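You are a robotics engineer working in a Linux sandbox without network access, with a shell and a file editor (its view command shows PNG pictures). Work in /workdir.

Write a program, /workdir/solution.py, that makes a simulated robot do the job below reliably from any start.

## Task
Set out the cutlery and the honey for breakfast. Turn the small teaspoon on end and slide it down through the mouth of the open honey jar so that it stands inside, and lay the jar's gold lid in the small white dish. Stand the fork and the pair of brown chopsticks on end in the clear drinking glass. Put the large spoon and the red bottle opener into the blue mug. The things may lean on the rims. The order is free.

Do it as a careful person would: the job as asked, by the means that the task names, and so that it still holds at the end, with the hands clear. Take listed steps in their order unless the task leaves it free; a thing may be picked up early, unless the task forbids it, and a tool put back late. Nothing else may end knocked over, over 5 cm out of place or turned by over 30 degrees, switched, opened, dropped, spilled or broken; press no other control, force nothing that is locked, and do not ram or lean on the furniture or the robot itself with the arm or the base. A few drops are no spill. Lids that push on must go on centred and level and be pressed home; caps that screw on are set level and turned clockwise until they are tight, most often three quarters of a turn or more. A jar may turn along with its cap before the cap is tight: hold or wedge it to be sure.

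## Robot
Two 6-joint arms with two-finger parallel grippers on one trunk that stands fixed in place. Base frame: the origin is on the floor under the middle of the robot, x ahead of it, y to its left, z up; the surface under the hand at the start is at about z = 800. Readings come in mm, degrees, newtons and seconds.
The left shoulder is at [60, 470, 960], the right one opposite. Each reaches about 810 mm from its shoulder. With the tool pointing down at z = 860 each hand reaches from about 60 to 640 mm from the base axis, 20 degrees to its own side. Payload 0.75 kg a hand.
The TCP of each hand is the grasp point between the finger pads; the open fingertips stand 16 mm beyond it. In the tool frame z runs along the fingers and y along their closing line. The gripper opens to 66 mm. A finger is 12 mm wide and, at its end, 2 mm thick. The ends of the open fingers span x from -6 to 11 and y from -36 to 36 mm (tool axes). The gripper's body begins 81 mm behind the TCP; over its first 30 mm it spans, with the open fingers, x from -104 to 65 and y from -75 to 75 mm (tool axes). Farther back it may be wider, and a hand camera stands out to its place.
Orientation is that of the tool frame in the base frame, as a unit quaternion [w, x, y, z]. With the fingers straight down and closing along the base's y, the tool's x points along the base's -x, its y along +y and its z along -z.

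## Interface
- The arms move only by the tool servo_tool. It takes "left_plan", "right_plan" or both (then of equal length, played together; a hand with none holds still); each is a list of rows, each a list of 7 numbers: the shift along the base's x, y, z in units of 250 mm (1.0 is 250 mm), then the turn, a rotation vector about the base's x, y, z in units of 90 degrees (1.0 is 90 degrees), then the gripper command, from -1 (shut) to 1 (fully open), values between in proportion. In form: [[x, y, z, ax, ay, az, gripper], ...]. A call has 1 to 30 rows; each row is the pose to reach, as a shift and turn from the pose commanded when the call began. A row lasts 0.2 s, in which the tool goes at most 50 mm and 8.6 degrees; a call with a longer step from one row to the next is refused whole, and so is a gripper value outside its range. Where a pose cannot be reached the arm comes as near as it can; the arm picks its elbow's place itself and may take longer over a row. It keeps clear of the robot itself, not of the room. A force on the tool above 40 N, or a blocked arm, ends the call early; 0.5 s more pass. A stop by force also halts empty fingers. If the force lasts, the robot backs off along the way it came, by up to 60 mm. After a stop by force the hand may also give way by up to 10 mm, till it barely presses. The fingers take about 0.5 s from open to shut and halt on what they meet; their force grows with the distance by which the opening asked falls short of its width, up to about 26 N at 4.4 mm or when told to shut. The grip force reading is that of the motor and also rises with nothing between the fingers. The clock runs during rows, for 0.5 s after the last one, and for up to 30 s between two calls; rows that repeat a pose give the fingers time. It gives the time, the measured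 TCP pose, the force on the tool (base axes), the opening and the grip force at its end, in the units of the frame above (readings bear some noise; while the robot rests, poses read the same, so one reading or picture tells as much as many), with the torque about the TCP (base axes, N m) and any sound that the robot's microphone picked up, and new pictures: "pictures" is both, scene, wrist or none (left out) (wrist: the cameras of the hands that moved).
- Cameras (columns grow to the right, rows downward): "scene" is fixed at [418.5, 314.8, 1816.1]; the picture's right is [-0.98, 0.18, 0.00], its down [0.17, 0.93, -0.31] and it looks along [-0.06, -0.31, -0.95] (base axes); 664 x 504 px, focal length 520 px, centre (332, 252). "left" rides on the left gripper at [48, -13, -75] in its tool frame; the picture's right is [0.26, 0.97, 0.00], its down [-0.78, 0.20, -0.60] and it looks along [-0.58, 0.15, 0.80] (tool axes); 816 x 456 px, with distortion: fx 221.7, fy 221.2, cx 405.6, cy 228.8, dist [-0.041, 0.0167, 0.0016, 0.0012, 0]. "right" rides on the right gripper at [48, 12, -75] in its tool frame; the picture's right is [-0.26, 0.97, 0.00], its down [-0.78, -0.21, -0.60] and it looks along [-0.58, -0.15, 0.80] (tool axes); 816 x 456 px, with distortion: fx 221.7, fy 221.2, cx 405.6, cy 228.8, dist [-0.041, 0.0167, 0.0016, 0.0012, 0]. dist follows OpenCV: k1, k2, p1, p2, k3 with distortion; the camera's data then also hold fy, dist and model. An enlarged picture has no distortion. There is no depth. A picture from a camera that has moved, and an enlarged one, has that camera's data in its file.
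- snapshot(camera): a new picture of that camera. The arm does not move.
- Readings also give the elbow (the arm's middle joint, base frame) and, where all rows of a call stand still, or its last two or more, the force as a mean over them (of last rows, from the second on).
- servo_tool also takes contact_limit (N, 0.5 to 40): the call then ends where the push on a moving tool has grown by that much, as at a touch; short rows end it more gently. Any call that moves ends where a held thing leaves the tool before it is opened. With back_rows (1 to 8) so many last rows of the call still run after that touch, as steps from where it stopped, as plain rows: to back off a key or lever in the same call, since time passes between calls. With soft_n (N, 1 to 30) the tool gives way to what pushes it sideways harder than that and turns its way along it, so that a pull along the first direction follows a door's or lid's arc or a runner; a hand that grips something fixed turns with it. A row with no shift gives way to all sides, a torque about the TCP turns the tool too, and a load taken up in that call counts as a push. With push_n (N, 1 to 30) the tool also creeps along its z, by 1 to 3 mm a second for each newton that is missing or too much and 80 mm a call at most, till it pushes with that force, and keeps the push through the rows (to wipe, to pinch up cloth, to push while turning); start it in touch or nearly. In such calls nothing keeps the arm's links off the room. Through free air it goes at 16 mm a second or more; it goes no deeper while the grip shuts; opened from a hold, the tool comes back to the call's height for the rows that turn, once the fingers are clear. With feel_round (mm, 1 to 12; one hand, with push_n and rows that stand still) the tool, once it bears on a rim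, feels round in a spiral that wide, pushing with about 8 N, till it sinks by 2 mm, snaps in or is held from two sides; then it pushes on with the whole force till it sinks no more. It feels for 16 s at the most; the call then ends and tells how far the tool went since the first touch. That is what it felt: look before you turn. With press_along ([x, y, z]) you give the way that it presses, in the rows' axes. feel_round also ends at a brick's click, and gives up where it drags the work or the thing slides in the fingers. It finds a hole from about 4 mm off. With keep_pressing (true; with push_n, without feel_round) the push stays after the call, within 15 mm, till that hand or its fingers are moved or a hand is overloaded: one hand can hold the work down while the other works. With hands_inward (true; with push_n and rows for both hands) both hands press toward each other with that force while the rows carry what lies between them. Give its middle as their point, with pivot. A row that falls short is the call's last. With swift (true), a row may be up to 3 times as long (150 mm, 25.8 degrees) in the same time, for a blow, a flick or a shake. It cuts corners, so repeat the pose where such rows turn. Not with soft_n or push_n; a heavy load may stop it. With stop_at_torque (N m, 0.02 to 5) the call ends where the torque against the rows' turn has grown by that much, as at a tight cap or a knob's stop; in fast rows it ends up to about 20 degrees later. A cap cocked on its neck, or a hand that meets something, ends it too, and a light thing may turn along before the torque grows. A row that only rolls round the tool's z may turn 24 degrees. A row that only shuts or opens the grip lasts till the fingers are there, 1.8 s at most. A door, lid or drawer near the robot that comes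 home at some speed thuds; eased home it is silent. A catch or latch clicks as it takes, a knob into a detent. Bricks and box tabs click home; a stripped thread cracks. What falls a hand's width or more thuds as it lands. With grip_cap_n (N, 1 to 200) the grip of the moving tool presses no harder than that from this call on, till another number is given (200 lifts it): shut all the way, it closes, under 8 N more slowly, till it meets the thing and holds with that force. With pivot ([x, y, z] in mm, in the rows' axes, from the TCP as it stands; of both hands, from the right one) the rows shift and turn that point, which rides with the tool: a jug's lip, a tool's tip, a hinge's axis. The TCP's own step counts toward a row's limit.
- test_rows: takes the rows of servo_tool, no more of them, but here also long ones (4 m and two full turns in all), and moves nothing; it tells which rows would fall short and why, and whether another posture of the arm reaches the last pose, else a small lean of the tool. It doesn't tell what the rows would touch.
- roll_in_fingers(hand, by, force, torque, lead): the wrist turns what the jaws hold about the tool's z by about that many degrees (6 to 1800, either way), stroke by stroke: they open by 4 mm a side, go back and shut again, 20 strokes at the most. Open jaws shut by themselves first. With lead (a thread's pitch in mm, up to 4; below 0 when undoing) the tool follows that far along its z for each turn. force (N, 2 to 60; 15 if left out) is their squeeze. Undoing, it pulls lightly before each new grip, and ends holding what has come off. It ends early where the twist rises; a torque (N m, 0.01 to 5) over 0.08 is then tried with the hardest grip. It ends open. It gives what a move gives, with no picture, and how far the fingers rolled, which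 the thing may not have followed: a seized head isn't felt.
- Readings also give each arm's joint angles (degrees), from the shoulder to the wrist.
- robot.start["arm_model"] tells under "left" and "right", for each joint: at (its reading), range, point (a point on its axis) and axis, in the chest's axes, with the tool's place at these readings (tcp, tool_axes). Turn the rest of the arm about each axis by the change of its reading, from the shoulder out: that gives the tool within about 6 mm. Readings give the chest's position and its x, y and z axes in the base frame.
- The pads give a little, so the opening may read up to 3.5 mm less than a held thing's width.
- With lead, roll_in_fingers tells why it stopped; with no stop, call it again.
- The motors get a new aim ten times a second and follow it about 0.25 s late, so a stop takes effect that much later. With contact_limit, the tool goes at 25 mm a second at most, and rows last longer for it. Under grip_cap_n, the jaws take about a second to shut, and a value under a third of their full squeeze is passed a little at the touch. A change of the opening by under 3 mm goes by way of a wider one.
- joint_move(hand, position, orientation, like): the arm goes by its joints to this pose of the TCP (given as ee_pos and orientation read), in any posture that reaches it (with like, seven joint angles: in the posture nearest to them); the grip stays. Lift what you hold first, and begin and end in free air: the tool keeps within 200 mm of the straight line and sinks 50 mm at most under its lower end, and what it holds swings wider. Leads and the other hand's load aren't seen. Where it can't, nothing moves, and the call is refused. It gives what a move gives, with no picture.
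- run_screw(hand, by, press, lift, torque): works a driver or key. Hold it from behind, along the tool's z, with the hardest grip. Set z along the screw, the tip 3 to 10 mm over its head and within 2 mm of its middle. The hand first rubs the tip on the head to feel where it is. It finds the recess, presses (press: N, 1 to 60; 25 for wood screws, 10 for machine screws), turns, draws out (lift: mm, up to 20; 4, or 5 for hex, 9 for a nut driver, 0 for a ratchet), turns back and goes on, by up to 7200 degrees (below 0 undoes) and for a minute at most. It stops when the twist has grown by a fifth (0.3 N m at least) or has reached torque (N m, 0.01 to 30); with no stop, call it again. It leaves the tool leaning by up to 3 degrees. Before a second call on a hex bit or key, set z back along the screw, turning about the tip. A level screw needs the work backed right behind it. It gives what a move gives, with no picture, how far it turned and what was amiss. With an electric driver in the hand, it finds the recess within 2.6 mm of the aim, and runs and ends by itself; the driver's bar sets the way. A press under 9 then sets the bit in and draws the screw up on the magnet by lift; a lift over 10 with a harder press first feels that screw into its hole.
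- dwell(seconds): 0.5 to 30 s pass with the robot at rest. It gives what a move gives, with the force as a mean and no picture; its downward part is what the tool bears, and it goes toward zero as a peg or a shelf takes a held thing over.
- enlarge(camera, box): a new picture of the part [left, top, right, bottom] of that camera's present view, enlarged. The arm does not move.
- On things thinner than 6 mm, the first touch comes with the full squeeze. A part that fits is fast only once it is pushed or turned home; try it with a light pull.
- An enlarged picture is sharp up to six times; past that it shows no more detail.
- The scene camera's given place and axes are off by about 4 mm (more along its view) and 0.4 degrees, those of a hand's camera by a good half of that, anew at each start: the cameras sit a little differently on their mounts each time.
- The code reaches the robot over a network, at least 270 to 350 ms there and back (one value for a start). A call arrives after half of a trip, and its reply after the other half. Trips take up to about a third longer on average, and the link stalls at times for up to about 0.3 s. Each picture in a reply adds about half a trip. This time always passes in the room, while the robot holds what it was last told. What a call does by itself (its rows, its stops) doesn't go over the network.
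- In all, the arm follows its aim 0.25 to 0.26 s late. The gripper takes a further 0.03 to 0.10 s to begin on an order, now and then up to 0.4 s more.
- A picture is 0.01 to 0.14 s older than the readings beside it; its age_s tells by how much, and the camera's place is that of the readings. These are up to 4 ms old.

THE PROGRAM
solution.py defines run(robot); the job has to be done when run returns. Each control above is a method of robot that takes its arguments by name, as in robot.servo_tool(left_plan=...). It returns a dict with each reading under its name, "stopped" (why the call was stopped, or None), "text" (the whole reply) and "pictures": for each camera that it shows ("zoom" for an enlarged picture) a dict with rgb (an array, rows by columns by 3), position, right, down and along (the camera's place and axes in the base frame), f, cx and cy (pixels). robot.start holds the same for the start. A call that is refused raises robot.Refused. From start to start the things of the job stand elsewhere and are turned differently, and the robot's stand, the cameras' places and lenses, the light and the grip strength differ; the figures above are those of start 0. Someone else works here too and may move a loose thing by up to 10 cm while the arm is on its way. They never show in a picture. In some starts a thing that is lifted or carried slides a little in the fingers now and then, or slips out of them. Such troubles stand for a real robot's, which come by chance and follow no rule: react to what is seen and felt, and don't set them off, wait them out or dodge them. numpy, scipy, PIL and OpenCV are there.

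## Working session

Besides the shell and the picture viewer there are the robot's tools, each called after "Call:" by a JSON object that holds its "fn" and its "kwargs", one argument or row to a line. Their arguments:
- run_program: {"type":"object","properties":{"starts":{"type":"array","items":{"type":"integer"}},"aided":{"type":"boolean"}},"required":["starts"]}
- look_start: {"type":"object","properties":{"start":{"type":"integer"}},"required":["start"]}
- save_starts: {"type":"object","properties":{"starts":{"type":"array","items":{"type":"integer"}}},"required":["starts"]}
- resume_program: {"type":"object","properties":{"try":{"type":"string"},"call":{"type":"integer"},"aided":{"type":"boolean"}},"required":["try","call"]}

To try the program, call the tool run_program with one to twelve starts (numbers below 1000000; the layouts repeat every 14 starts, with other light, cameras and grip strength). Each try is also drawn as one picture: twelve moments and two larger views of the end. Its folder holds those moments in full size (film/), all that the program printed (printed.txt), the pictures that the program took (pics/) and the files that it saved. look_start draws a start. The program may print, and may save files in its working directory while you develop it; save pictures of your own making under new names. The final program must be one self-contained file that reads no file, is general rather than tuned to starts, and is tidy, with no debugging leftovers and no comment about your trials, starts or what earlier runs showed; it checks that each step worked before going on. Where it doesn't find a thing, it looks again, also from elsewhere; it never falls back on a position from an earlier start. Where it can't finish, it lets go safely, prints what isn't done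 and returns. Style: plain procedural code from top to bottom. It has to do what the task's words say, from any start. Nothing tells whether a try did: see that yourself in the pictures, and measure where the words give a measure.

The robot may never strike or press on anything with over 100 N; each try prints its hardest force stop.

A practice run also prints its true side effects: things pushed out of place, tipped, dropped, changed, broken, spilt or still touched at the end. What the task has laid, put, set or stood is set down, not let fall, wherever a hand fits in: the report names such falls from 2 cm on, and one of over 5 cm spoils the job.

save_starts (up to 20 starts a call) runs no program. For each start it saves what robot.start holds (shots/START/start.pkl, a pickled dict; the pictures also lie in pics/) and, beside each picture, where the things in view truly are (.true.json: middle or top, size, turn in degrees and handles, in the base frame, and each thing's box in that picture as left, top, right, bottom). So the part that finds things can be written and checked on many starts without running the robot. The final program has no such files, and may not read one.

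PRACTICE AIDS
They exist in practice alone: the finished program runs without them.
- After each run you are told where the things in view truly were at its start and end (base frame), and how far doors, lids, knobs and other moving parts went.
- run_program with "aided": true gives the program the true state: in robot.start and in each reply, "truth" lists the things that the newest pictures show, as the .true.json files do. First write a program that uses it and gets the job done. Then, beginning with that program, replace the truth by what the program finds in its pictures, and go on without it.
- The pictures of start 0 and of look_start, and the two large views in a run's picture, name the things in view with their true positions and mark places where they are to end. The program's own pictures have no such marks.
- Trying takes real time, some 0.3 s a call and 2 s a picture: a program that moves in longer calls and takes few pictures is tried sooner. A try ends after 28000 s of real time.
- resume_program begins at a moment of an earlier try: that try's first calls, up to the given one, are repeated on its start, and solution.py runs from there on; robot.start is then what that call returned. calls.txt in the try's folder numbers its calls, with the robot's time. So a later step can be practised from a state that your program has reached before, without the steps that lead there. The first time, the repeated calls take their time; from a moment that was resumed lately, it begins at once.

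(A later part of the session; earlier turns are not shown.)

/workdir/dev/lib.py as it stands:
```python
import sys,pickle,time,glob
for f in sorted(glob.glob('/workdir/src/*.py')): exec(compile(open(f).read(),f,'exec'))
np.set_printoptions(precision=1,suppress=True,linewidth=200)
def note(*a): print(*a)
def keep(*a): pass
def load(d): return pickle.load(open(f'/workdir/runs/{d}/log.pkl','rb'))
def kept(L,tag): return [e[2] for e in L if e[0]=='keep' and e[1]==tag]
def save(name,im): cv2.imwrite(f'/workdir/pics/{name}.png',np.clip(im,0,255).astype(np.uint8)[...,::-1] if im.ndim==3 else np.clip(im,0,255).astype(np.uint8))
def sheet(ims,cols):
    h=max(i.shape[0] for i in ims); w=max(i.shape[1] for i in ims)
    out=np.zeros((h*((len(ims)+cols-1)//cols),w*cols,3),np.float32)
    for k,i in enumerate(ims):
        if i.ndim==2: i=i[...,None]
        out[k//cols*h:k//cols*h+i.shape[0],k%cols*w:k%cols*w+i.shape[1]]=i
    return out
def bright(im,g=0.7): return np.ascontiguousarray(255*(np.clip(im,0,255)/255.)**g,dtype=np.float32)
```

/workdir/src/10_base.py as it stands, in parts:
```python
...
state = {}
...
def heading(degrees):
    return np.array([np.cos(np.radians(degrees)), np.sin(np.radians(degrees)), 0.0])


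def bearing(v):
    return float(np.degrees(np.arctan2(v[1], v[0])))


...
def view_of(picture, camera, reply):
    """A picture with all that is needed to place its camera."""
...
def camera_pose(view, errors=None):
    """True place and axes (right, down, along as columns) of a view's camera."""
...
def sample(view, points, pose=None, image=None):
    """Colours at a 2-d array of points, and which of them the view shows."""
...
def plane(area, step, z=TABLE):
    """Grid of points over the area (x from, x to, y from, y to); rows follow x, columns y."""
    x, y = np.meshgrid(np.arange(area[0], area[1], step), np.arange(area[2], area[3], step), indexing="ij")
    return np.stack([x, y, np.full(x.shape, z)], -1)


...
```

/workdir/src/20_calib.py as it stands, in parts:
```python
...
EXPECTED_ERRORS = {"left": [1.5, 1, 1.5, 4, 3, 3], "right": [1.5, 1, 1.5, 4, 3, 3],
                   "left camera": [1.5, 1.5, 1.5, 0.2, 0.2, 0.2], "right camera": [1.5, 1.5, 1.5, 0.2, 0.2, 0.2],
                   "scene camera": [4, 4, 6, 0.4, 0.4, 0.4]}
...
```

View /workdir/pics/a.png

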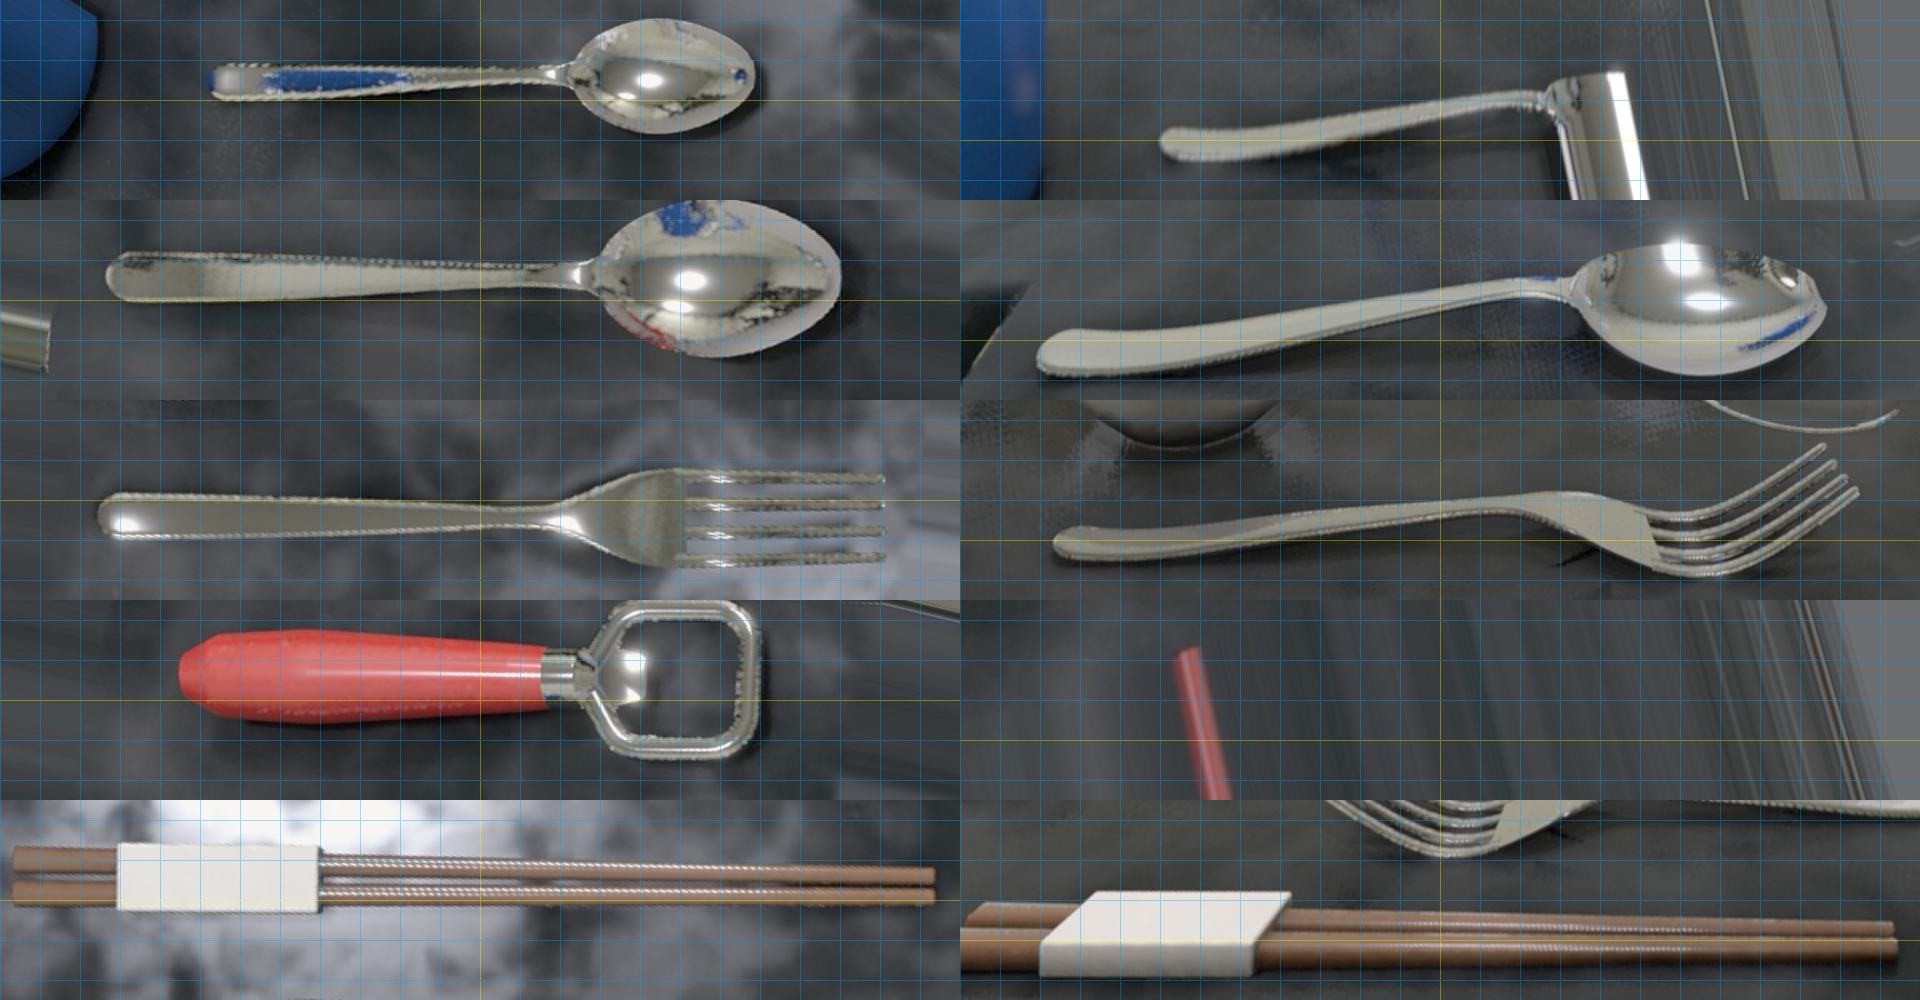

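```bash
cd /workdir; cat > dev/t12.py <<'EOF'
exec(open('/workdir/dev/lib.py').read())
L=load('004_start0'); state['errors']=kept(L,'errors')[0]; T=kept(L,'T')[0]
ims=[]
S=3.2
def gridded(im,x0,y0):
    g=im.copy()
    for k in range(0,121,10):
        cv2.line(g,(int(k*S),0),(int(k*S),400),(255,255,0) if k==x0 else (0,160,255),1); cv2.line(g,(0,int(k*S)),(400,int(k*S)),(255,255,0) if k==y0 else (0,160,255),1)
    return 0.75*im+0.25*g
N=['honey jar','tumbler','mug','dip dish','lid']
C={n:np.array(T[n]['centre'])+[-5.3,-2.3,0] for n in N}; C['mug']=np.array([544-5.3,-166-2.3,0])
for n in N:
    v=kept(L,'top '+n)[0]; c=C[n]; z=T[n]['foot_top_z'][1]
    ims.append(gridded(bright(sample(v,plane((c[0]-60,c[0]+60,c[1]-60,c[1]+60),1/S,z))[0],0.65),60,60))
for n in N:
    v=kept(L,'side '+n)[0]; c=C[n].copy(); d=c-camera_pose(v)[0]; u=heading(bearing(d)-90)
    a,b=np.meshgrid(np.arange(-60,60,1/S),np.arange(110,-10,-1/S)); P=c+a[...,None]*u; P[...,2]=800+b
    print(n,np.hypot(*d[:2]),camera_pose(v)[0][2]-800)
    ims.append(gridded(bright(sample(dict(v,opening=300),P)[0],0.65),60,110))
save('a',sheet(ims,5))
EOF
python3 dev/t12.py
```

```text
honey jar 331.58639364090016 177.6116512790137
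tumbler 359.852271320515 162.3883932656072
mug 240.28268345125593 177.51439104013673
dip dish 329.04729576209763 162.4879610852937
lid 217.12604648309127 162.68935838185394
```

View /workdir/pics/a.png

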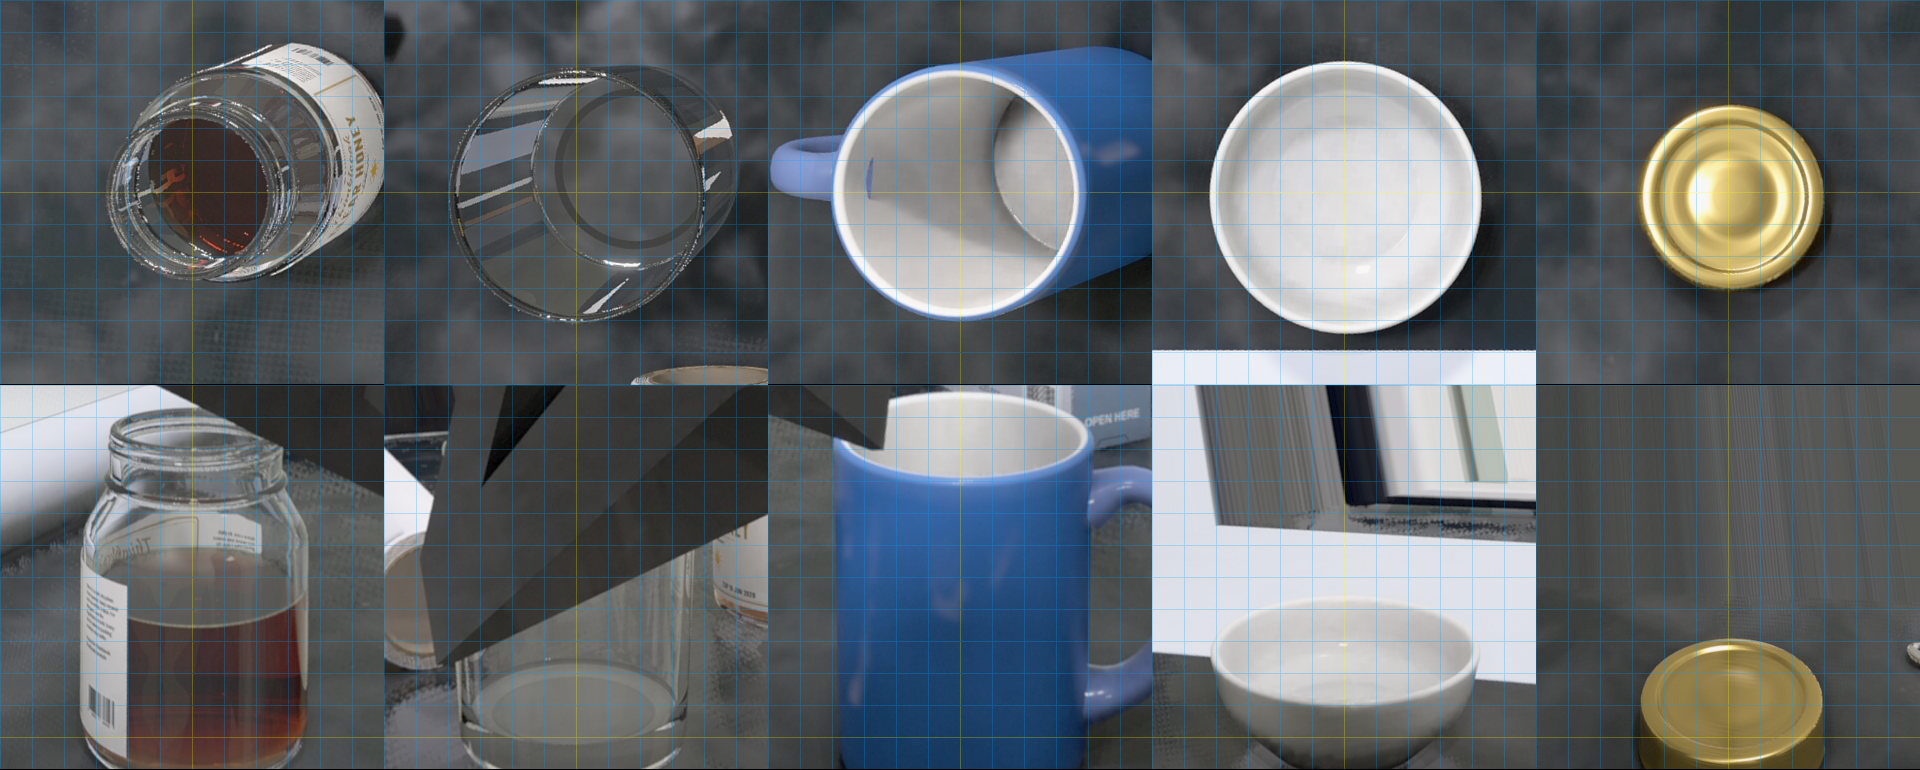

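```bash
cd /workdir; cat > dev/t13.py <<'EOF'
exec(open('/workdir/dev/lib.py').read())
state['errors']={k:np.zeros(6) for k in EXPECTED_ERRORS}
ims=[]
for z in (790,830):
  for n in (0,4,10):
    s=pickle.load(open(f'shots/{n}/start.pkl','rb')); v=view_of(s['pictures']['scene'],'scene',s)
    im=bright(sample(v,plane((-100,400,-800,500),2,z))[0],0.6)
    for x in range(-100,400,50): cv2.line(im,(0,(x+100)//2),(60,(x+100)//2),(255,255,0) if x==200 else (0,160,255),1);  cv2.line(im,(300,(x+100)//2),(330,(x+100)//2),(255,255,0) if x==200 else (0,160,255),1)
    ims.append(im)
save('a',sheet(ims,3))
EOF
python3 dev/t13.py
```

```text
(no output)
```

View /workdir/pics/a.png

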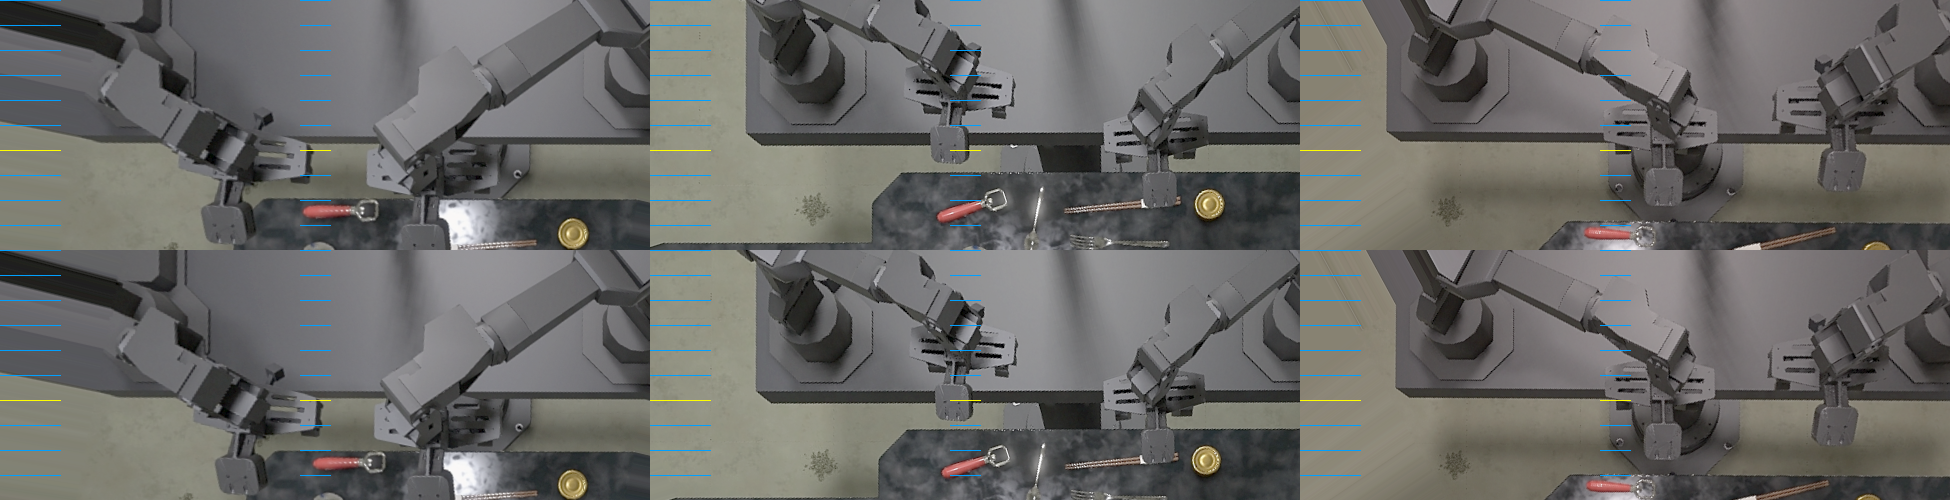

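```bash
cd /workdir; ls; ls src dev runs; cat src/10_base.py
```

```text
dev
pics
runs
shots
solution.py
src
start0
dev:
__pycache__
build.py
exp1.py
kin.py
lib.py
loc1.pkl
loc3.pkl
loc6.pkl
t1.py
t10.py
t11.py
t12.py
t13.py
t2.py
t3.py
t4.py
t5.py
t6.py
t7.py
t8.py
t9.py
vis.py
wrap.py

runs:
002_start0
003_start1
003_start3
003_start6
004_start0

src:
10_base.py
20_calib.py
"""Set out the cutlery and the honey for breakfast."""
import cv2
import numpy as np
from scipy.optimize import least_squares, minimize
from scipy.spatial.transform import Rotation

# ---------------------------------------------------------------- arms

TABLE = 800.0
UP = np.array([0.0, 0.0, 1.0])
HANDS = ("left", "right")
OTHER = {"left": "right", "right": "left"}
SIDE = {"left": -1.0, "right": 1.0}
SHOULDER = {"left": np.array([60.0, 470.0, 960.0]), "right": np.array([60.0, -470.0, 960.0])}
UPPER_ARM, FOREARM, HAND_LENGTH, ELBOW_BEND = 305.9, 300.0, 200.0, 11.25
JOINT_RANGE = np.array([[-175, 175], [-104, 70], [2, 178], [-175, 175], [-105, 126], [-175, 175]], float)
FULL_OPENING = 66.0

# What the program has learnt so far: calibration, commanded poses, the things' places.
state = {}


def unit(v):
    return np.asarray(v, float) / np.linalg.norm(v)


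def heading(degrees):
    return np.array([np.cos(np.radians(degrees)), np.sin(np.radians(degrees)), 0.0])


def bearing(v):
    return float(np.degrees(np.arctan2(v[1], v[0])))


def rot_z(degrees):
    c, s = np.cos(np.radians(degrees)), np.sin(np.radians(degrees))
    return np.array([[c, -s, 0], [s, c, 0], [0, 0, 1]])


def rot_y(degrees):
    c, s = np.cos(np.radians(degrees)), np.sin(np.radians(degrees))
    return np.array([[c, 0, s], [0, 1, 0], [-s, 0, c]])


def turn(vector):
    """Rotation matrix of a rotation vector in degrees."""
    return cv2.Rodrigues(np.radians(np.asarray(vector, float)))[0]


def turn_between(a, b):
    """Rotation vector in degrees that takes the axes a to the axes b."""
    return Rotation.from_matrix(b @ a.T).as_rotvec(degrees=True)


def tool_axes(azimuth, tilt, roll=0.0):
    """Fingers tilted from straight down toward the azimuth; at roll 0 the camera is on the low side."""
    return rot_z(azimuth) @ rot_y(180 - tilt) @ rot_z(roll)


def forward(hand, q):
    """Place and axes of the tool at these joint angles."""
    s = SIDE[hand]
    base = rot_z(s * q[0])
    fore = base @ rot_y(q[1] + q[2])
    R = fore @ rot_z(s * q[3]) @ rot_y(q[4]) @ rot_z(s * q[5])
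    elbow = SHOULDER[hand] + UPPER_ARM * base @ rot_y(q[1] + ELBOW_BEND)[:, 2]
    return elbow + FOREARM * fore[:, 2] + HAND_LENGTH * R[:, 2], R


def inverse(hand, p, R):
    """Joint angles of both wrist postures that reach a pose, whatever the joints' ranges."""
    s = SIDE[hand]
    w = p - HAND_LENGTH * R[:, 2] - SHOULDER[hand]
    c = (w @ w - UPPER_ARM ** 2 - FOREARM ** 2) / (2 * UPPER_ARM * FOREARM)
    if abs(c) > 1:
        return []
    bend = np.arccos(c)
    azimuth = bearing(w)
    lean = np.degrees(np.arctan2(np.hypot(w[0], w[1]), w[2])
                      - np.arctan2(FOREARM * np.sin(bend), UPPER_ARM + FOREARM * c))
    M = (rot_z(azimuth) @ rot_y(lean + np.degrees(bend))).T @ R
    return [np.array([s * azimuth, lean - ELBOW_BEND, np.degrees(bend) + ELBOW_BEND,
                      s * bearing(f * M[:, 2]), f * np.degrees(np.arccos(np.clip(M[2, 2], -1, 1))),
                      s * bearing([-f * M[2, 0], f * M[2, 1]])]) for f in (1, -1)]


def joints_of(reply, hand):
    return np.array(reply[hand + "_joint angles"])[[0, 1, 3, 4, 5, 6]]


def read_pose(reply, hand):
    w, x, y, z = reply[hand + "_orientation"]
    return np.array(reply[hand + "_ee_pos"], float), Rotation.from_quat([x, y, z, w]).as_matrix()


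def misreading(hand, q, offsets):
    """The rigid motion (matrix, shift) from where the hand is read to where it truly is."""
    p0, R0 = forward(hand, q)
    p1, R1 = forward(hand, q + offsets)
    D = R1 @ R0.T
    return D, p1 - D @ p0


def hand_pose(hand):
    """True place and axes of the tool."""
    p, R = read_pose(state["reply"], hand)
    D, t = misreading(hand, joints_of(state["reply"], hand), state["errors"][hand])
    return D @ p + t, D @ R


# ---------------------------------------------------------------- cameras

def view_of(picture, camera, reply):
    """A picture with all that is needed to place its camera."""
    view = {key: picture[key] for key in ("rgb", "f", "cx", "cy")}
    view.update(camera=camera, fy=picture.get("fy", picture["f"]), dist=picture.get("dist"),
                given=(np.array(picture["position"], float),
                       np.array([picture["right"], picture["down"], picture["along"]], float).T))
    if camera in HANDS:
        view.update(joints=joints_of(reply, camera), tool=read_pose(reply, camera),
                    opening=reply[camera + "_opening"])
    return view


def camera_pose(view, errors=None):
    """True place and axes (right, down, along as columns) of a view's camera."""
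    errors = errors or state["errors"]
    p, R = view["given"]
    mount = errors[view["camera"] + " camera"]
    p, R = p + R @ mount[:3], R @ turn(mount[3:])
    if view["camera"] in HANDS:
        D, t = misreading(view["camera"], view["joints"], errors[view["camera"]])
        p, R = D @ p + t, D @ R
    return p, R


def project(view, points, pose=None):
    """Pixels (column, row) at which points appear."""
    p, R = pose or camera_pose(view)
    d = (np.asarray(points) - p) @ R
    z = np.maximum(d[..., 2], 1e-3)
    x, y = np.clip(d[..., 0] / z, -2.6, 2.6), np.clip(d[..., 1] / z, -2.6, 2.6)
    if view["dist"] is not None:
        k1, k2, p1, p2, k3 = view["dist"]
        r = x * x + y * y
        g = 1 + r * (k1 + r * (k2 + r * k3))
        x, y = x * g + 2 * p1 * x * y + p2 * (r + 2 * x * x), y * g + p1 * (r + 2 * y * y) + 2 * p2 * x * y
    return np.stack([view["cx"] - 0.5 + view["f"] * x, view["cy"] - 0.5 + view["fy"] * y], -1)


def hit_table(pose, rays):
    """Where rays, given in a camera's axes, meet the counter."""
    d = rays @ pose[1].T
    return pose[0] + d * ((TABLE - pose[0][2]) / np.minimum(d[..., 2], -1e-6))[..., None]


def past_fingers(view, points, pose):
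    """Which points the hand's own fingers do not hide from its camera."""
    R = pose[1] @ view["given"][1].T @ view["tool"][1]
    eye = (view["given"][0] - view["tool"][0]) @ view["tool"][1]
    d = (points - pose[0]) @ R
    t = (12 - eye[0]) / np.minimum(d[..., 0], -1e-6)
    y, z = np.abs(eye[1] + t * d[..., 1]) - view["opening"] / 2, eye[2] + t * d[..., 2]
    return (z > 22 - 0.45 * np.maximum(y, 0)) | ((y < -8) & (z > -45))


def sample(view, points, pose=None, image=None):
    """Colours at a 2-d array of points, and which of them the view shows."""
    pose = pose or camera_pose(view)
    image = view["rgb"] if image is None else image
    h, w = image.shape[:2]
    uv = np.clip(project(view, points, pose), -9, 9999).astype(np.float32)
    seen = (uv[..., 0] >= 0) & (uv[..., 0] <= w - 1) & (uv[..., 1] >= 0) & (uv[..., 1] <= h - 1)
    if view["camera"] in HANDS:
        seen &= past_fingers(view, points, pose) & ((points - pose[0]) @ pose[1][:, 2] > 10)
    colours = cv2.remap(image, uv, None, cv2.INTER_LINEAR, borderMode=cv2.BORDER_REPLICATE)
    return colours.astype(np.float32), seen


def plane(area, step, z=TABLE):
    """Grid of points over the area (x from, x to, y from, y to); rows follow x, columns y."""
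    x, y = np.meshgrid(np.arange(area[0], area[1], step), np.arange(area[2], area[3], step), indexing="ij")
    return np.stack([x, y, np.full(x.shape, z)], -1)


def mosaic(views, points):
    """One picture of the points from several views of the same camera."""
    total, weight = np.zeros(points.shape, np.float32), np.zeros(points.shape[:2], np.float32)
    for view in views:
        colours, seen = sample(view, points)
        w = np.minimum(cv2.distanceTransform(seen.astype(np.uint8), cv2.DIST_L1, 3), 20) * view["f"] ** 4
        total += colours * w[..., None]
        weight += w
    return total / np.maximum(weight, 1e-6)[..., None], weight > 0


def snapshot(robot, camera):
    return view_of(robot.snapshot(camera=camera)["pictures"][camera], camera, state["reply"])


def close_up(robot, whole, points):
    """Enlarged picture round the points; whole is a plain view of that camera as it stands now."""
    h, w = whole["rgb"].shape[:2]
    uv = project(whole, points).reshape(-1, 2)
    low, high = uv.min(0), uv.max(0)
    half = np.clip(np.max((high - low) / [w, h]), 1 / 6, 1) * np.array([w, h]) / 2
    middle = np.clip((low + high) / 2, half, np.array([w, h]) - half)
    box = [int(round(v)) for v in np.r_[middle - half, middle + half]]
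    picture = robot.enlarge(camera=whole["camera"], box=box)["pictures"]["zoom"]
    return view_of(picture, whole["camera"], state["reply"])
```

```bash
cd /workdir; cat src/20_calib.py; cat dev/build.py dev/wrap.py dev/lib.py dev/exp1.py
```

```text
# ---------------------------------------------------------------- calibration
# The pattern of the counter, as the scene camera maps it, is found again in the hand cameras' pictures.
# That gives the joints' offsets and the errors of all three camera mounts.

MAP_AREA, MAP_STEP, PATCH = (200, 790, -520, 540), 1.5, 14
EXPECTED_ERRORS = {"left": [1.5, 1, 1.5, 4, 3, 3], "right": [1.5, 1, 1.5, 4, 3, 3],
                   "left camera": [1.5, 1.5, 1.5, 0.2, 0.2, 0.2], "right camera": [1.5, 1.5, 1.5, 0.2, 0.2, 0.2],
                   "scene camera": [4, 4, 6, 0.4, 0.4, 0.4]}


def pattern(colours, seen):
    """The counter's pattern at an even contrast, and where the counter is bare."""
    smooth = cv2.GaussianBlur(colours, (0, 0), 0.8)
    grey = smooth.mean(-1)
    filled = np.where(seen, grey, np.median(grey[seen]) if seen.any() else 0)
    ground = cv2.medianBlur(np.clip(filled, 0, 255).astype(np.uint8), 31).astype(np.float32)
    odd = (grey + 8 > 1.7 * (ground + 8)) | (grey > 110) | (np.ptp(smooth, axis=-1) > 10 + 0.25 * grey) | ~seen
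    bare = (cv2.dilate(odd.astype(np.uint8), np.ones((5, 5), np.uint8)) == 0).astype(np.float32)

    def blur(a, sigma):
        return cv2.GaussianBlur(a * bare, (0, 0), sigma) / (cv2.GaussianBlur(bare, (0, 0), sigma) + 1e-4)

    fine = blur(np.log(colours.mean(-1) + 8), 1.3)
    detail = fine - blur(fine, 6)
    return np.tanh(0.7 * detail / (np.sqrt(blur(detail ** 2, 6)) + 0.015)) * bare, bare


def map_counter(views):
    points = plane(MAP_AREA, MAP_STEP)
    state["map"] = {"points": points, "pattern": pattern(*mosaic(views, points))[0],
                    "view": views[0], "pose": camera_pose(views[0])}


def correlate(view, pose, reach):
    """Patches of the view, put on the map by this camera pose, and how well each fits the map round there."""
    points = state["map"]["points"]
    colours, seen = sample(view, points, pose)
    d = points - pose[0]
    seen &= -d[..., 2] > 0.35 * np.linalg.norm(d, axis=-1)
    mine, bare = pattern(colours, seen)
    known = cv2.copyMakeBorder(state["map"]["pattern"], reach, reach, reach, reach, cv2.BORDER_CONSTANT)
    usable = cv2.blur(bare, (2 * PATCH + 1, 2 * PATCH + 1), borderType=cv2.BORDER_CONSTANT) > 0.65
    step = max(7, int(np.sqrt(usable.sum() / 250)))
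    cells = [(i, j) for i in range(PATCH, usable.shape[0] - PATCH, step)
             for j in range(PATCH, usable.shape[1] - PATCH, step) if usable[i, j]]
    fits = [cv2.matchTemplate(known[i - PATCH:i + PATCH + 1 + 2 * reach, j - PATCH:j + PATCH + 1 + 2 * reach],
                              mine[i - PATCH:i + PATCH + 1, j - PATCH:j + PATCH + 1], cv2.TM_CCOEFF_NORMED)
            for i, j in cells]
    return np.array([points[cell] for cell in cells]), np.array(fits)


def rough_pose(view):
    """The camera pose, within a wide range, at which most patches fit the map."""
    reach, spread = 36, np.array([8, 8, 6, 3.5, 3.5, 3.5])
    p, R = camera_pose(view)
    places, fits = correlate(view, (p, R), reach)
    if len(places) < 10:
        return p, R

    def nudged(x):
        return p + x[:3], turn(x[3:]) @ R

    rays = (places - p) @ R
    slopes = np.array([hit_table(nudged(e / 2), rays) - hit_table(nudged(-e / 2), rays) for e in np.eye(6)])
    fits = np.array([cv2.dilate(np.maximum(fit, 0) ** 3, np.ones((3, 3))) for fit in fits])
    rng = np.random.default_rng(0)
    guesses = rng.normal(size=(4000, 6)) * spread
    for _ in range(9):
        cell = np.clip(np.rint(np.tensordot(guesses, slopes[..., :2], 1) / MAP_STEP).astype(int) + reach, 0, 2 * reach)
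        best = guesses[np.argsort(-fits[np.arange(len(fits)), cell[..., 0], cell[..., 1]].mean(-1))[:60]]
        a, b, c = best[rng.integers(60, size=(3, 1500))]
        guesses = np.vstack([best, a + 0.6 * rng.random((1500, 1)) * (b - c) + rng.normal(size=a.shape) * spread * 0.03])
    return nudged(best[0])


def match_to_map(view, pose, reach):
    """Pairs of rays, from this view and from the scene camera, to the same spots of the counter."""
    places, fits = correlate(view, pose, reach)
    mine, theirs, weights = [], [], []
    for place, fit in zip(places, fits):
        i, j = np.unravel_index(fit.argmax(), fit.shape)
        if fit[i, j] < 0.5 or not (0 < i < 2 * reach and 0 < j < 2 * reach):
            continue
        peak = [k - reach + 0.5 * (a - c) / (a + c - 2 * b - 1e-9)
                for k, (a, b, c) in ((i, fit[i - 1:i + 2, j]), (j, fit[i, j - 1:j + 2]))]
        mine.append(place)
        theirs.append(place + MAP_STEP * np.r_[peak, 0])
        weights.append(min(1, (fit[i, j] - 0.3) / 0.5) * min(1, 250 / np.linalg.norm(place - pose[0])))
    scene = state["map"]["pose"]
    return {"view": dict(view, rgb=None), "weights": np.array(weights)[:, None],
            "mine": (np.reshape(mine, (-1, 3)) - pose[0]) @ pose[1],
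            "theirs": (np.reshape(theirs, (-1, 3)) - scene[0]) @ scene[1]}


def mismatch(match, errors):
    return (hit_table(camera_pose(match["view"], errors), match["mine"])
            - hit_table(camera_pose(state["map"]["view"], errors), match["theirs"]))[:, :2]


def fit_errors(softness):
    """Fit all errors to the matches; a match that is more than softness mm off counts little."""
    names = list(EXPECTED_ERRORS)
    scale = np.concatenate([EXPECTED_ERRORS[name] for name in names])
    x = np.concatenate([state["errors"][name] for name in names])
    weights = np.vstack([match["weights"] for match in state["matches"]])

    def misses(x):
        errors = dict(zip(names, x.reshape(-1, 6)))
        return np.vstack([mismatch(match, errors) for match in state["matches"]])

    for _ in range(3):
        r = misses(x)
        J = np.stack([(misses(x + 0.01 * e) - r) / 0.01 for e in np.eye(len(x))], -1)
        step = np.zeros(len(x))
        for _ in range(8):
            w = 0.5 * weights / (1 + np.sum((r + J @ step) ** 2, -1, keepdims=True) / softness ** 2)
            A = (J * w[..., None]).reshape(-1, len(x))
            step = -np.linalg.solve(A.T @ A + np.diag(scale ** -2.0), A.T @ (r * w).ravel() + x / scale ** 2)
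        x = x + step
    state["errors"] = dict(zip(names, x.reshape(-1, 6)))


def agreeing(match):
    return int(np.sum(np.linalg.norm(mismatch(match, state["errors"]), axis=1) < 2))


def calibrate(scene_views, views):
    """Fit the errors to the hand cameras' views; tells for each hand how many of its views agree with the fit."""
    map_counter(scene_views)
    state["matches"] = [match_to_map(view, rough_pose(view), 6) for view in views]
    for softness in (30, 8, 3):
        fit_errors(softness)
    for reach, softness in ((8, 2.5), (4, 1.5)):
        map_counter(scene_views)
        state["matches"] = [match_to_map(view, camera_pose(view), reach) for view in views]
        fit_errors(softness)
    return {hand: sum(agreeing(m) >= 30 for m in state["matches"] if m["view"]["camera"] == hand) for hand in HANDS}


def refine_calibration(view):
    state["matches"].append(match_to_map(view, camera_pose(view), 4))
    fit_errors(1.5)

"""build.py final | dev [main-file] : put solution.py together from src/"""
import sys, glob
mode = sys.argv[1]
parts = sorted(glob.glob('/workdir/src/*.py'))
if len(sys.argv) > 2:
    parts = [p for p in parts if not p.endswith('90_main.py')] + [sys.argv[2]]
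text = '\n\n\n'.join(open(p).read().strip('\n') for p in parts) + '\n'
if mode == 'final':
    text = ''.join(l for l in text.splitlines(True) if not l.rstrip().endswith('# DEV'))
else:
    text += open('/workdir/dev/wrap.py').read()
open('/workdir/solution.py', 'w').write(text)


import pickle as _pickle, time as _time, traceback as _tb
np.set_printoptions(precision=1, suppress=True, linewidth=200)
_LOG = []
_run = run
def note(*a):
    print('   [%d t=%.0f]' % (sum(1 for e in _LOG if e[0] not in ('start', 'keep')), state.get('reply', {}).get('t', 0)), *a, flush=True)
def keep(tag, obj):
    _LOG.append(('keep', tag, _pickle.loads(_pickle.dumps(obj))))
class _Rec:
    def __init__(s, r):
        s._r = r; s.start = r.start; s.Refused = r.Refused
        _LOG.append(('start', {}, r.start))
    def __getattr__(s, n):
        f = getattr(s._r, n)
        def g(**k):
            try:
                r = f(**k)
            except s.Refused as e:
                _LOG.append((n, k, str(e))); note('REFUSED', n, e); raise
            _LOG.append((n, k, r))
            if r.get('stopped'): note('stopped', n, r['stopped'])
            return r
        return g
def run(robot):
    try:
        _run(_Rec(robot))
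    except Exception:
        print(_tb.format_exc())
    _pickle.dump(_LOG, open('log.pkl', 'wb'))
import sys,pickle,time,glob
for f in sorted(glob.glob('/workdir/src/*.py')): exec(compile(open(f).read(),f,'exec'))
np.set_printoptions(precision=1,suppress=True,linewidth=200)
def note(*a): print(*a)
def keep(*a): pass
def load(d): return pickle.load(open(f'/workdir/runs/{d}/log.pkl','rb'))
def kept(L,tag): return [e[2] for e in L if e[0]=='keep' and e[1]==tag]
def save(name,im): cv2.imwrite(f'/workdir/pics/{name}.png',np.clip(im,0,255).astype(np.uint8)[...,::-1] if im.ndim==3 else np.clip(im,0,255).astype(np.uint8))
def sheet(ims,cols):
    h=max(i.shape[0] for i in ims); w=max(i.shape[1] for i in ims)
    out=np.zeros((h*((len(ims)+cols-1)//cols),w*cols,3),np.float32)
    for k,i in enumerate(ims):
        if i.ndim==2: i=i[...,None]
        out[k//cols*h:k//cols*h+i.shape[0],k%cols*w:k%cols*w+i.shape[1]]=i
    return out
def bright(im,g=0.7): return np.ascontiguousarray(255*(np.clip(im,0,255)/255.)**g,dtype=np.float32)
def jm(robot, hand, p, R, like=None):
    qs = [q for q in inverse(hand, np.array(p, float), R) if (q > JOINT_RANGE[:, 0]).all() and (q < JOINT_RANGE[:, 1]).all()]
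    if not qs:
        print('no ik', hand, p); return False
    q = qs[0]
    x, y, z, w = Rotation.from_matrix(R).as_quat()
    try:
        state['reply'] = robot.joint_move(hand=hand, position=[float(v) for v in p], orientation=[w, x, y, z], like=np.insert(q, 2, 0).tolist())
    except robot.Refused:
        return False
    state['aim'] = (np.array(p, float), R)
    keep('jq', (hand, q, state['reply']))
    return True

def step(robot, hand, d, rot=(0, 0, 0), n=None, grip=1.0, **k):
    d = np.array(d, float); rot = np.array(rot, float)
    n = n or int(max(1, np.ceil(np.linalg.norm(d)/20), np.ceil(np.linalg.norm(rot)/5)))
    rows = [np.r_[d*(i+1)/n/250, rot*(i+1)/n/90, grip].tolist() for i in range(n)]
    state['reply'] = robot.servo_tool(**{hand+'_plan': rows}, **k)
    p, R = state['aim']; state['aim'] = (p+d, turn(rot) @ R)
    q = min(inverse(hand, *state['aim']) or [np.zeros(6)], key=lambda q: np.abs(q-joints_of(state['reply'], hand)).sum())
    keep('sq', (hand, q, state['reply']))
    return state['reply']

def look_at(hand, eye, target, roll=0):
    # tool pose whose z points from eye to target, camera on low side
    d = unit(np.array(target, float)-eye)
    R = tool_axes(bearing(d), np.degrees(np.arccos(-d[2])), roll)
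    return np.array(eye, float)-R @ [48, 0, -75], R

def run(robot):
    state['reply'] = robot.start
    state['errors'] = {k: np.zeros(6) for k in EXPECTED_ERRORS}
    T = {t['name']: t for t in robot.start['truth'] if 'centre' in t}
    park = lambda h: jm(robot, h, [270, -SIDE[h]*480, 1060], tool_axes(SIDE[h]*30, 10))
    for h in HANDS: park(h)
    whole = snapshot(robot, 'scene')
    tiles = [close_up(robot, whole, plane((x-150, x+151, y-140, y+141), 10)) for x in (350, 640) for y in (-380, -125, 130, 390)]
    views = []
    for h in HANDS:
        s = -SIDE[h]
        for p, az, tilt in (([430, s*250, 1000], 0, -25), ([480, s*100, 1000], s*80, -20), ([480, s*200, 1010], -s*130, -20), ([400, s*200, 1020], -s*30, 30), ([520, s*250, 1000], -s*90, 10), ([450, s*50, 1020], s*20, 10)):
            if jm(robot, h, p, tool_axes(az, tilt)): views.append(snapshot(robot, h))
        park(h)
    print(calibrate(tiles, views), [agreeing(m) for m in state['matches']], state['errors'])
    keep('errors', state['errors']); keep('T', T)
    for n, t in T.items():
        c = np.array(t['centre']); r = max(t['size'])/2+10
        keep('top '+n, close_up(robot, whole, c+r*np.array([[1, 0, 0], [-1, 0, 0], [0, 1, 0], [0, -1, 0]])))
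    # side views
    for h, eye, names in (('right', [190, -220, 905], ['spoon', 'bottle opener']), ('right', [300, -200, 920], ['teaspoon', 'mug', 'honey jar']), ('left', [180, 240, 900], ['fork', 'chopsticks', 'lid', 'dip dish', 'tumbler']), ('left', [330, 250, 960], ['dip dish', 'tumbler', 'honey jar'])):
        p, R = look_at(h, np.array(eye, float), np.array(eye)+[100, 0, -100])
        if not jm(robot, h, p+[0, 0, 60], R): continue
        print('side', hand_pose(h)[0])
        w = snapshot(robot, h)
        keep('whole', w)
        for n in names:
            t = T[n]; c = np.array(t['centre']); u = heading(t['yaw'])*t['size'][0]/2; v = heading(t['yaw']+90)*t['size'][1]/2; z = UP*t['size'][2]/2
            keep('side '+n, close_up(robot, w, np.array([c+1.15*(a*u+b*v+d*z) for a in (-1, 1) for b in (-1, 1) for d in (-1, 1)])))
        park(h)
    # the right hand seen from the left one
    jm(robot, 'left', [400, 230, 1080], tool_axes(-90, 70))
    for az in (0, 90):
        jm(robot, 'right', [420, -130, 1030], tool_axes(az, 0))
        for g in (1, -1):
            step(robot, 'right', [0, 0, 0], grip=g, n=4)
            w = snapshot(robot, 'left'); p, R = hand_pose('right')
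            keep('hand', (close_up(robot, w, p+np.array([[a, b, c] for a in (-130, 130) for b in (-10, 10) for c in (-30, 230)])), p, R))
            keep('own', snapshot(robot, 'right'))
    park('left')
    # lag and friction
    rng = np.random.default_rng(1)
    for p, R in (([420, -250, 1000], tool_axes(20, -20)), ([560, -130, 1080], tool_axes(30, 70))):
        jm(robot, 'right', p, R)
        for d in [[0, 0, -20]]+[[0, 0, 2]]*8+[[0, 0, -2]]*8+[[2, 0, 0]]*4+[[-2, 0, 0]]*4:
            step(robot, 'right', d)
        for i in range(16):
            step(robot, 'right', (np.array(p)+rng.normal(size=3)*12-state['aim'][0]), turn_between(state['aim'][1], turn(rng.normal(size=3)*3) @ R))
        state['reply'] = robot.dwell(seconds=3); keep('dwell', state['reply'])
    # touch the counter
    jm(robot, 'right', [440, -110, 900], tool_axes(20, -20))
    for lim in (2, 4, 8):
        p = hand_pose('right')[0]
        r = step(robot, 'right', [0, 0, 835-p[2]], grip=0)
        print('before', hand_pose('right')[0], r['right_wrist_force'])
        r = step(robot, 'right', [0, 0, -45], n=12, grip=0, contact_limit=lim)
        p, R = hand_pose('right')
        print(lim, r['t'], r['stopped'], p, r['right_wrist_force'], 'tips', [(p+R @ [x, y, 16])[2].round(1) for x in (-6, 11) for y in (-17, 17)])
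        print(r['text'][:300])
        keep('touch', snapshot(robot, 'right'))
        r = step(robot, 'right', [0, 0, 0], grip=0); print('  still', hand_pose('right')[0], r['right_wrist_force'])
        r = step(robot, 'right', [0, 0, 50], grip=0); print('  up50', hand_pose('right')[0], r['right_wrist_force'])
```

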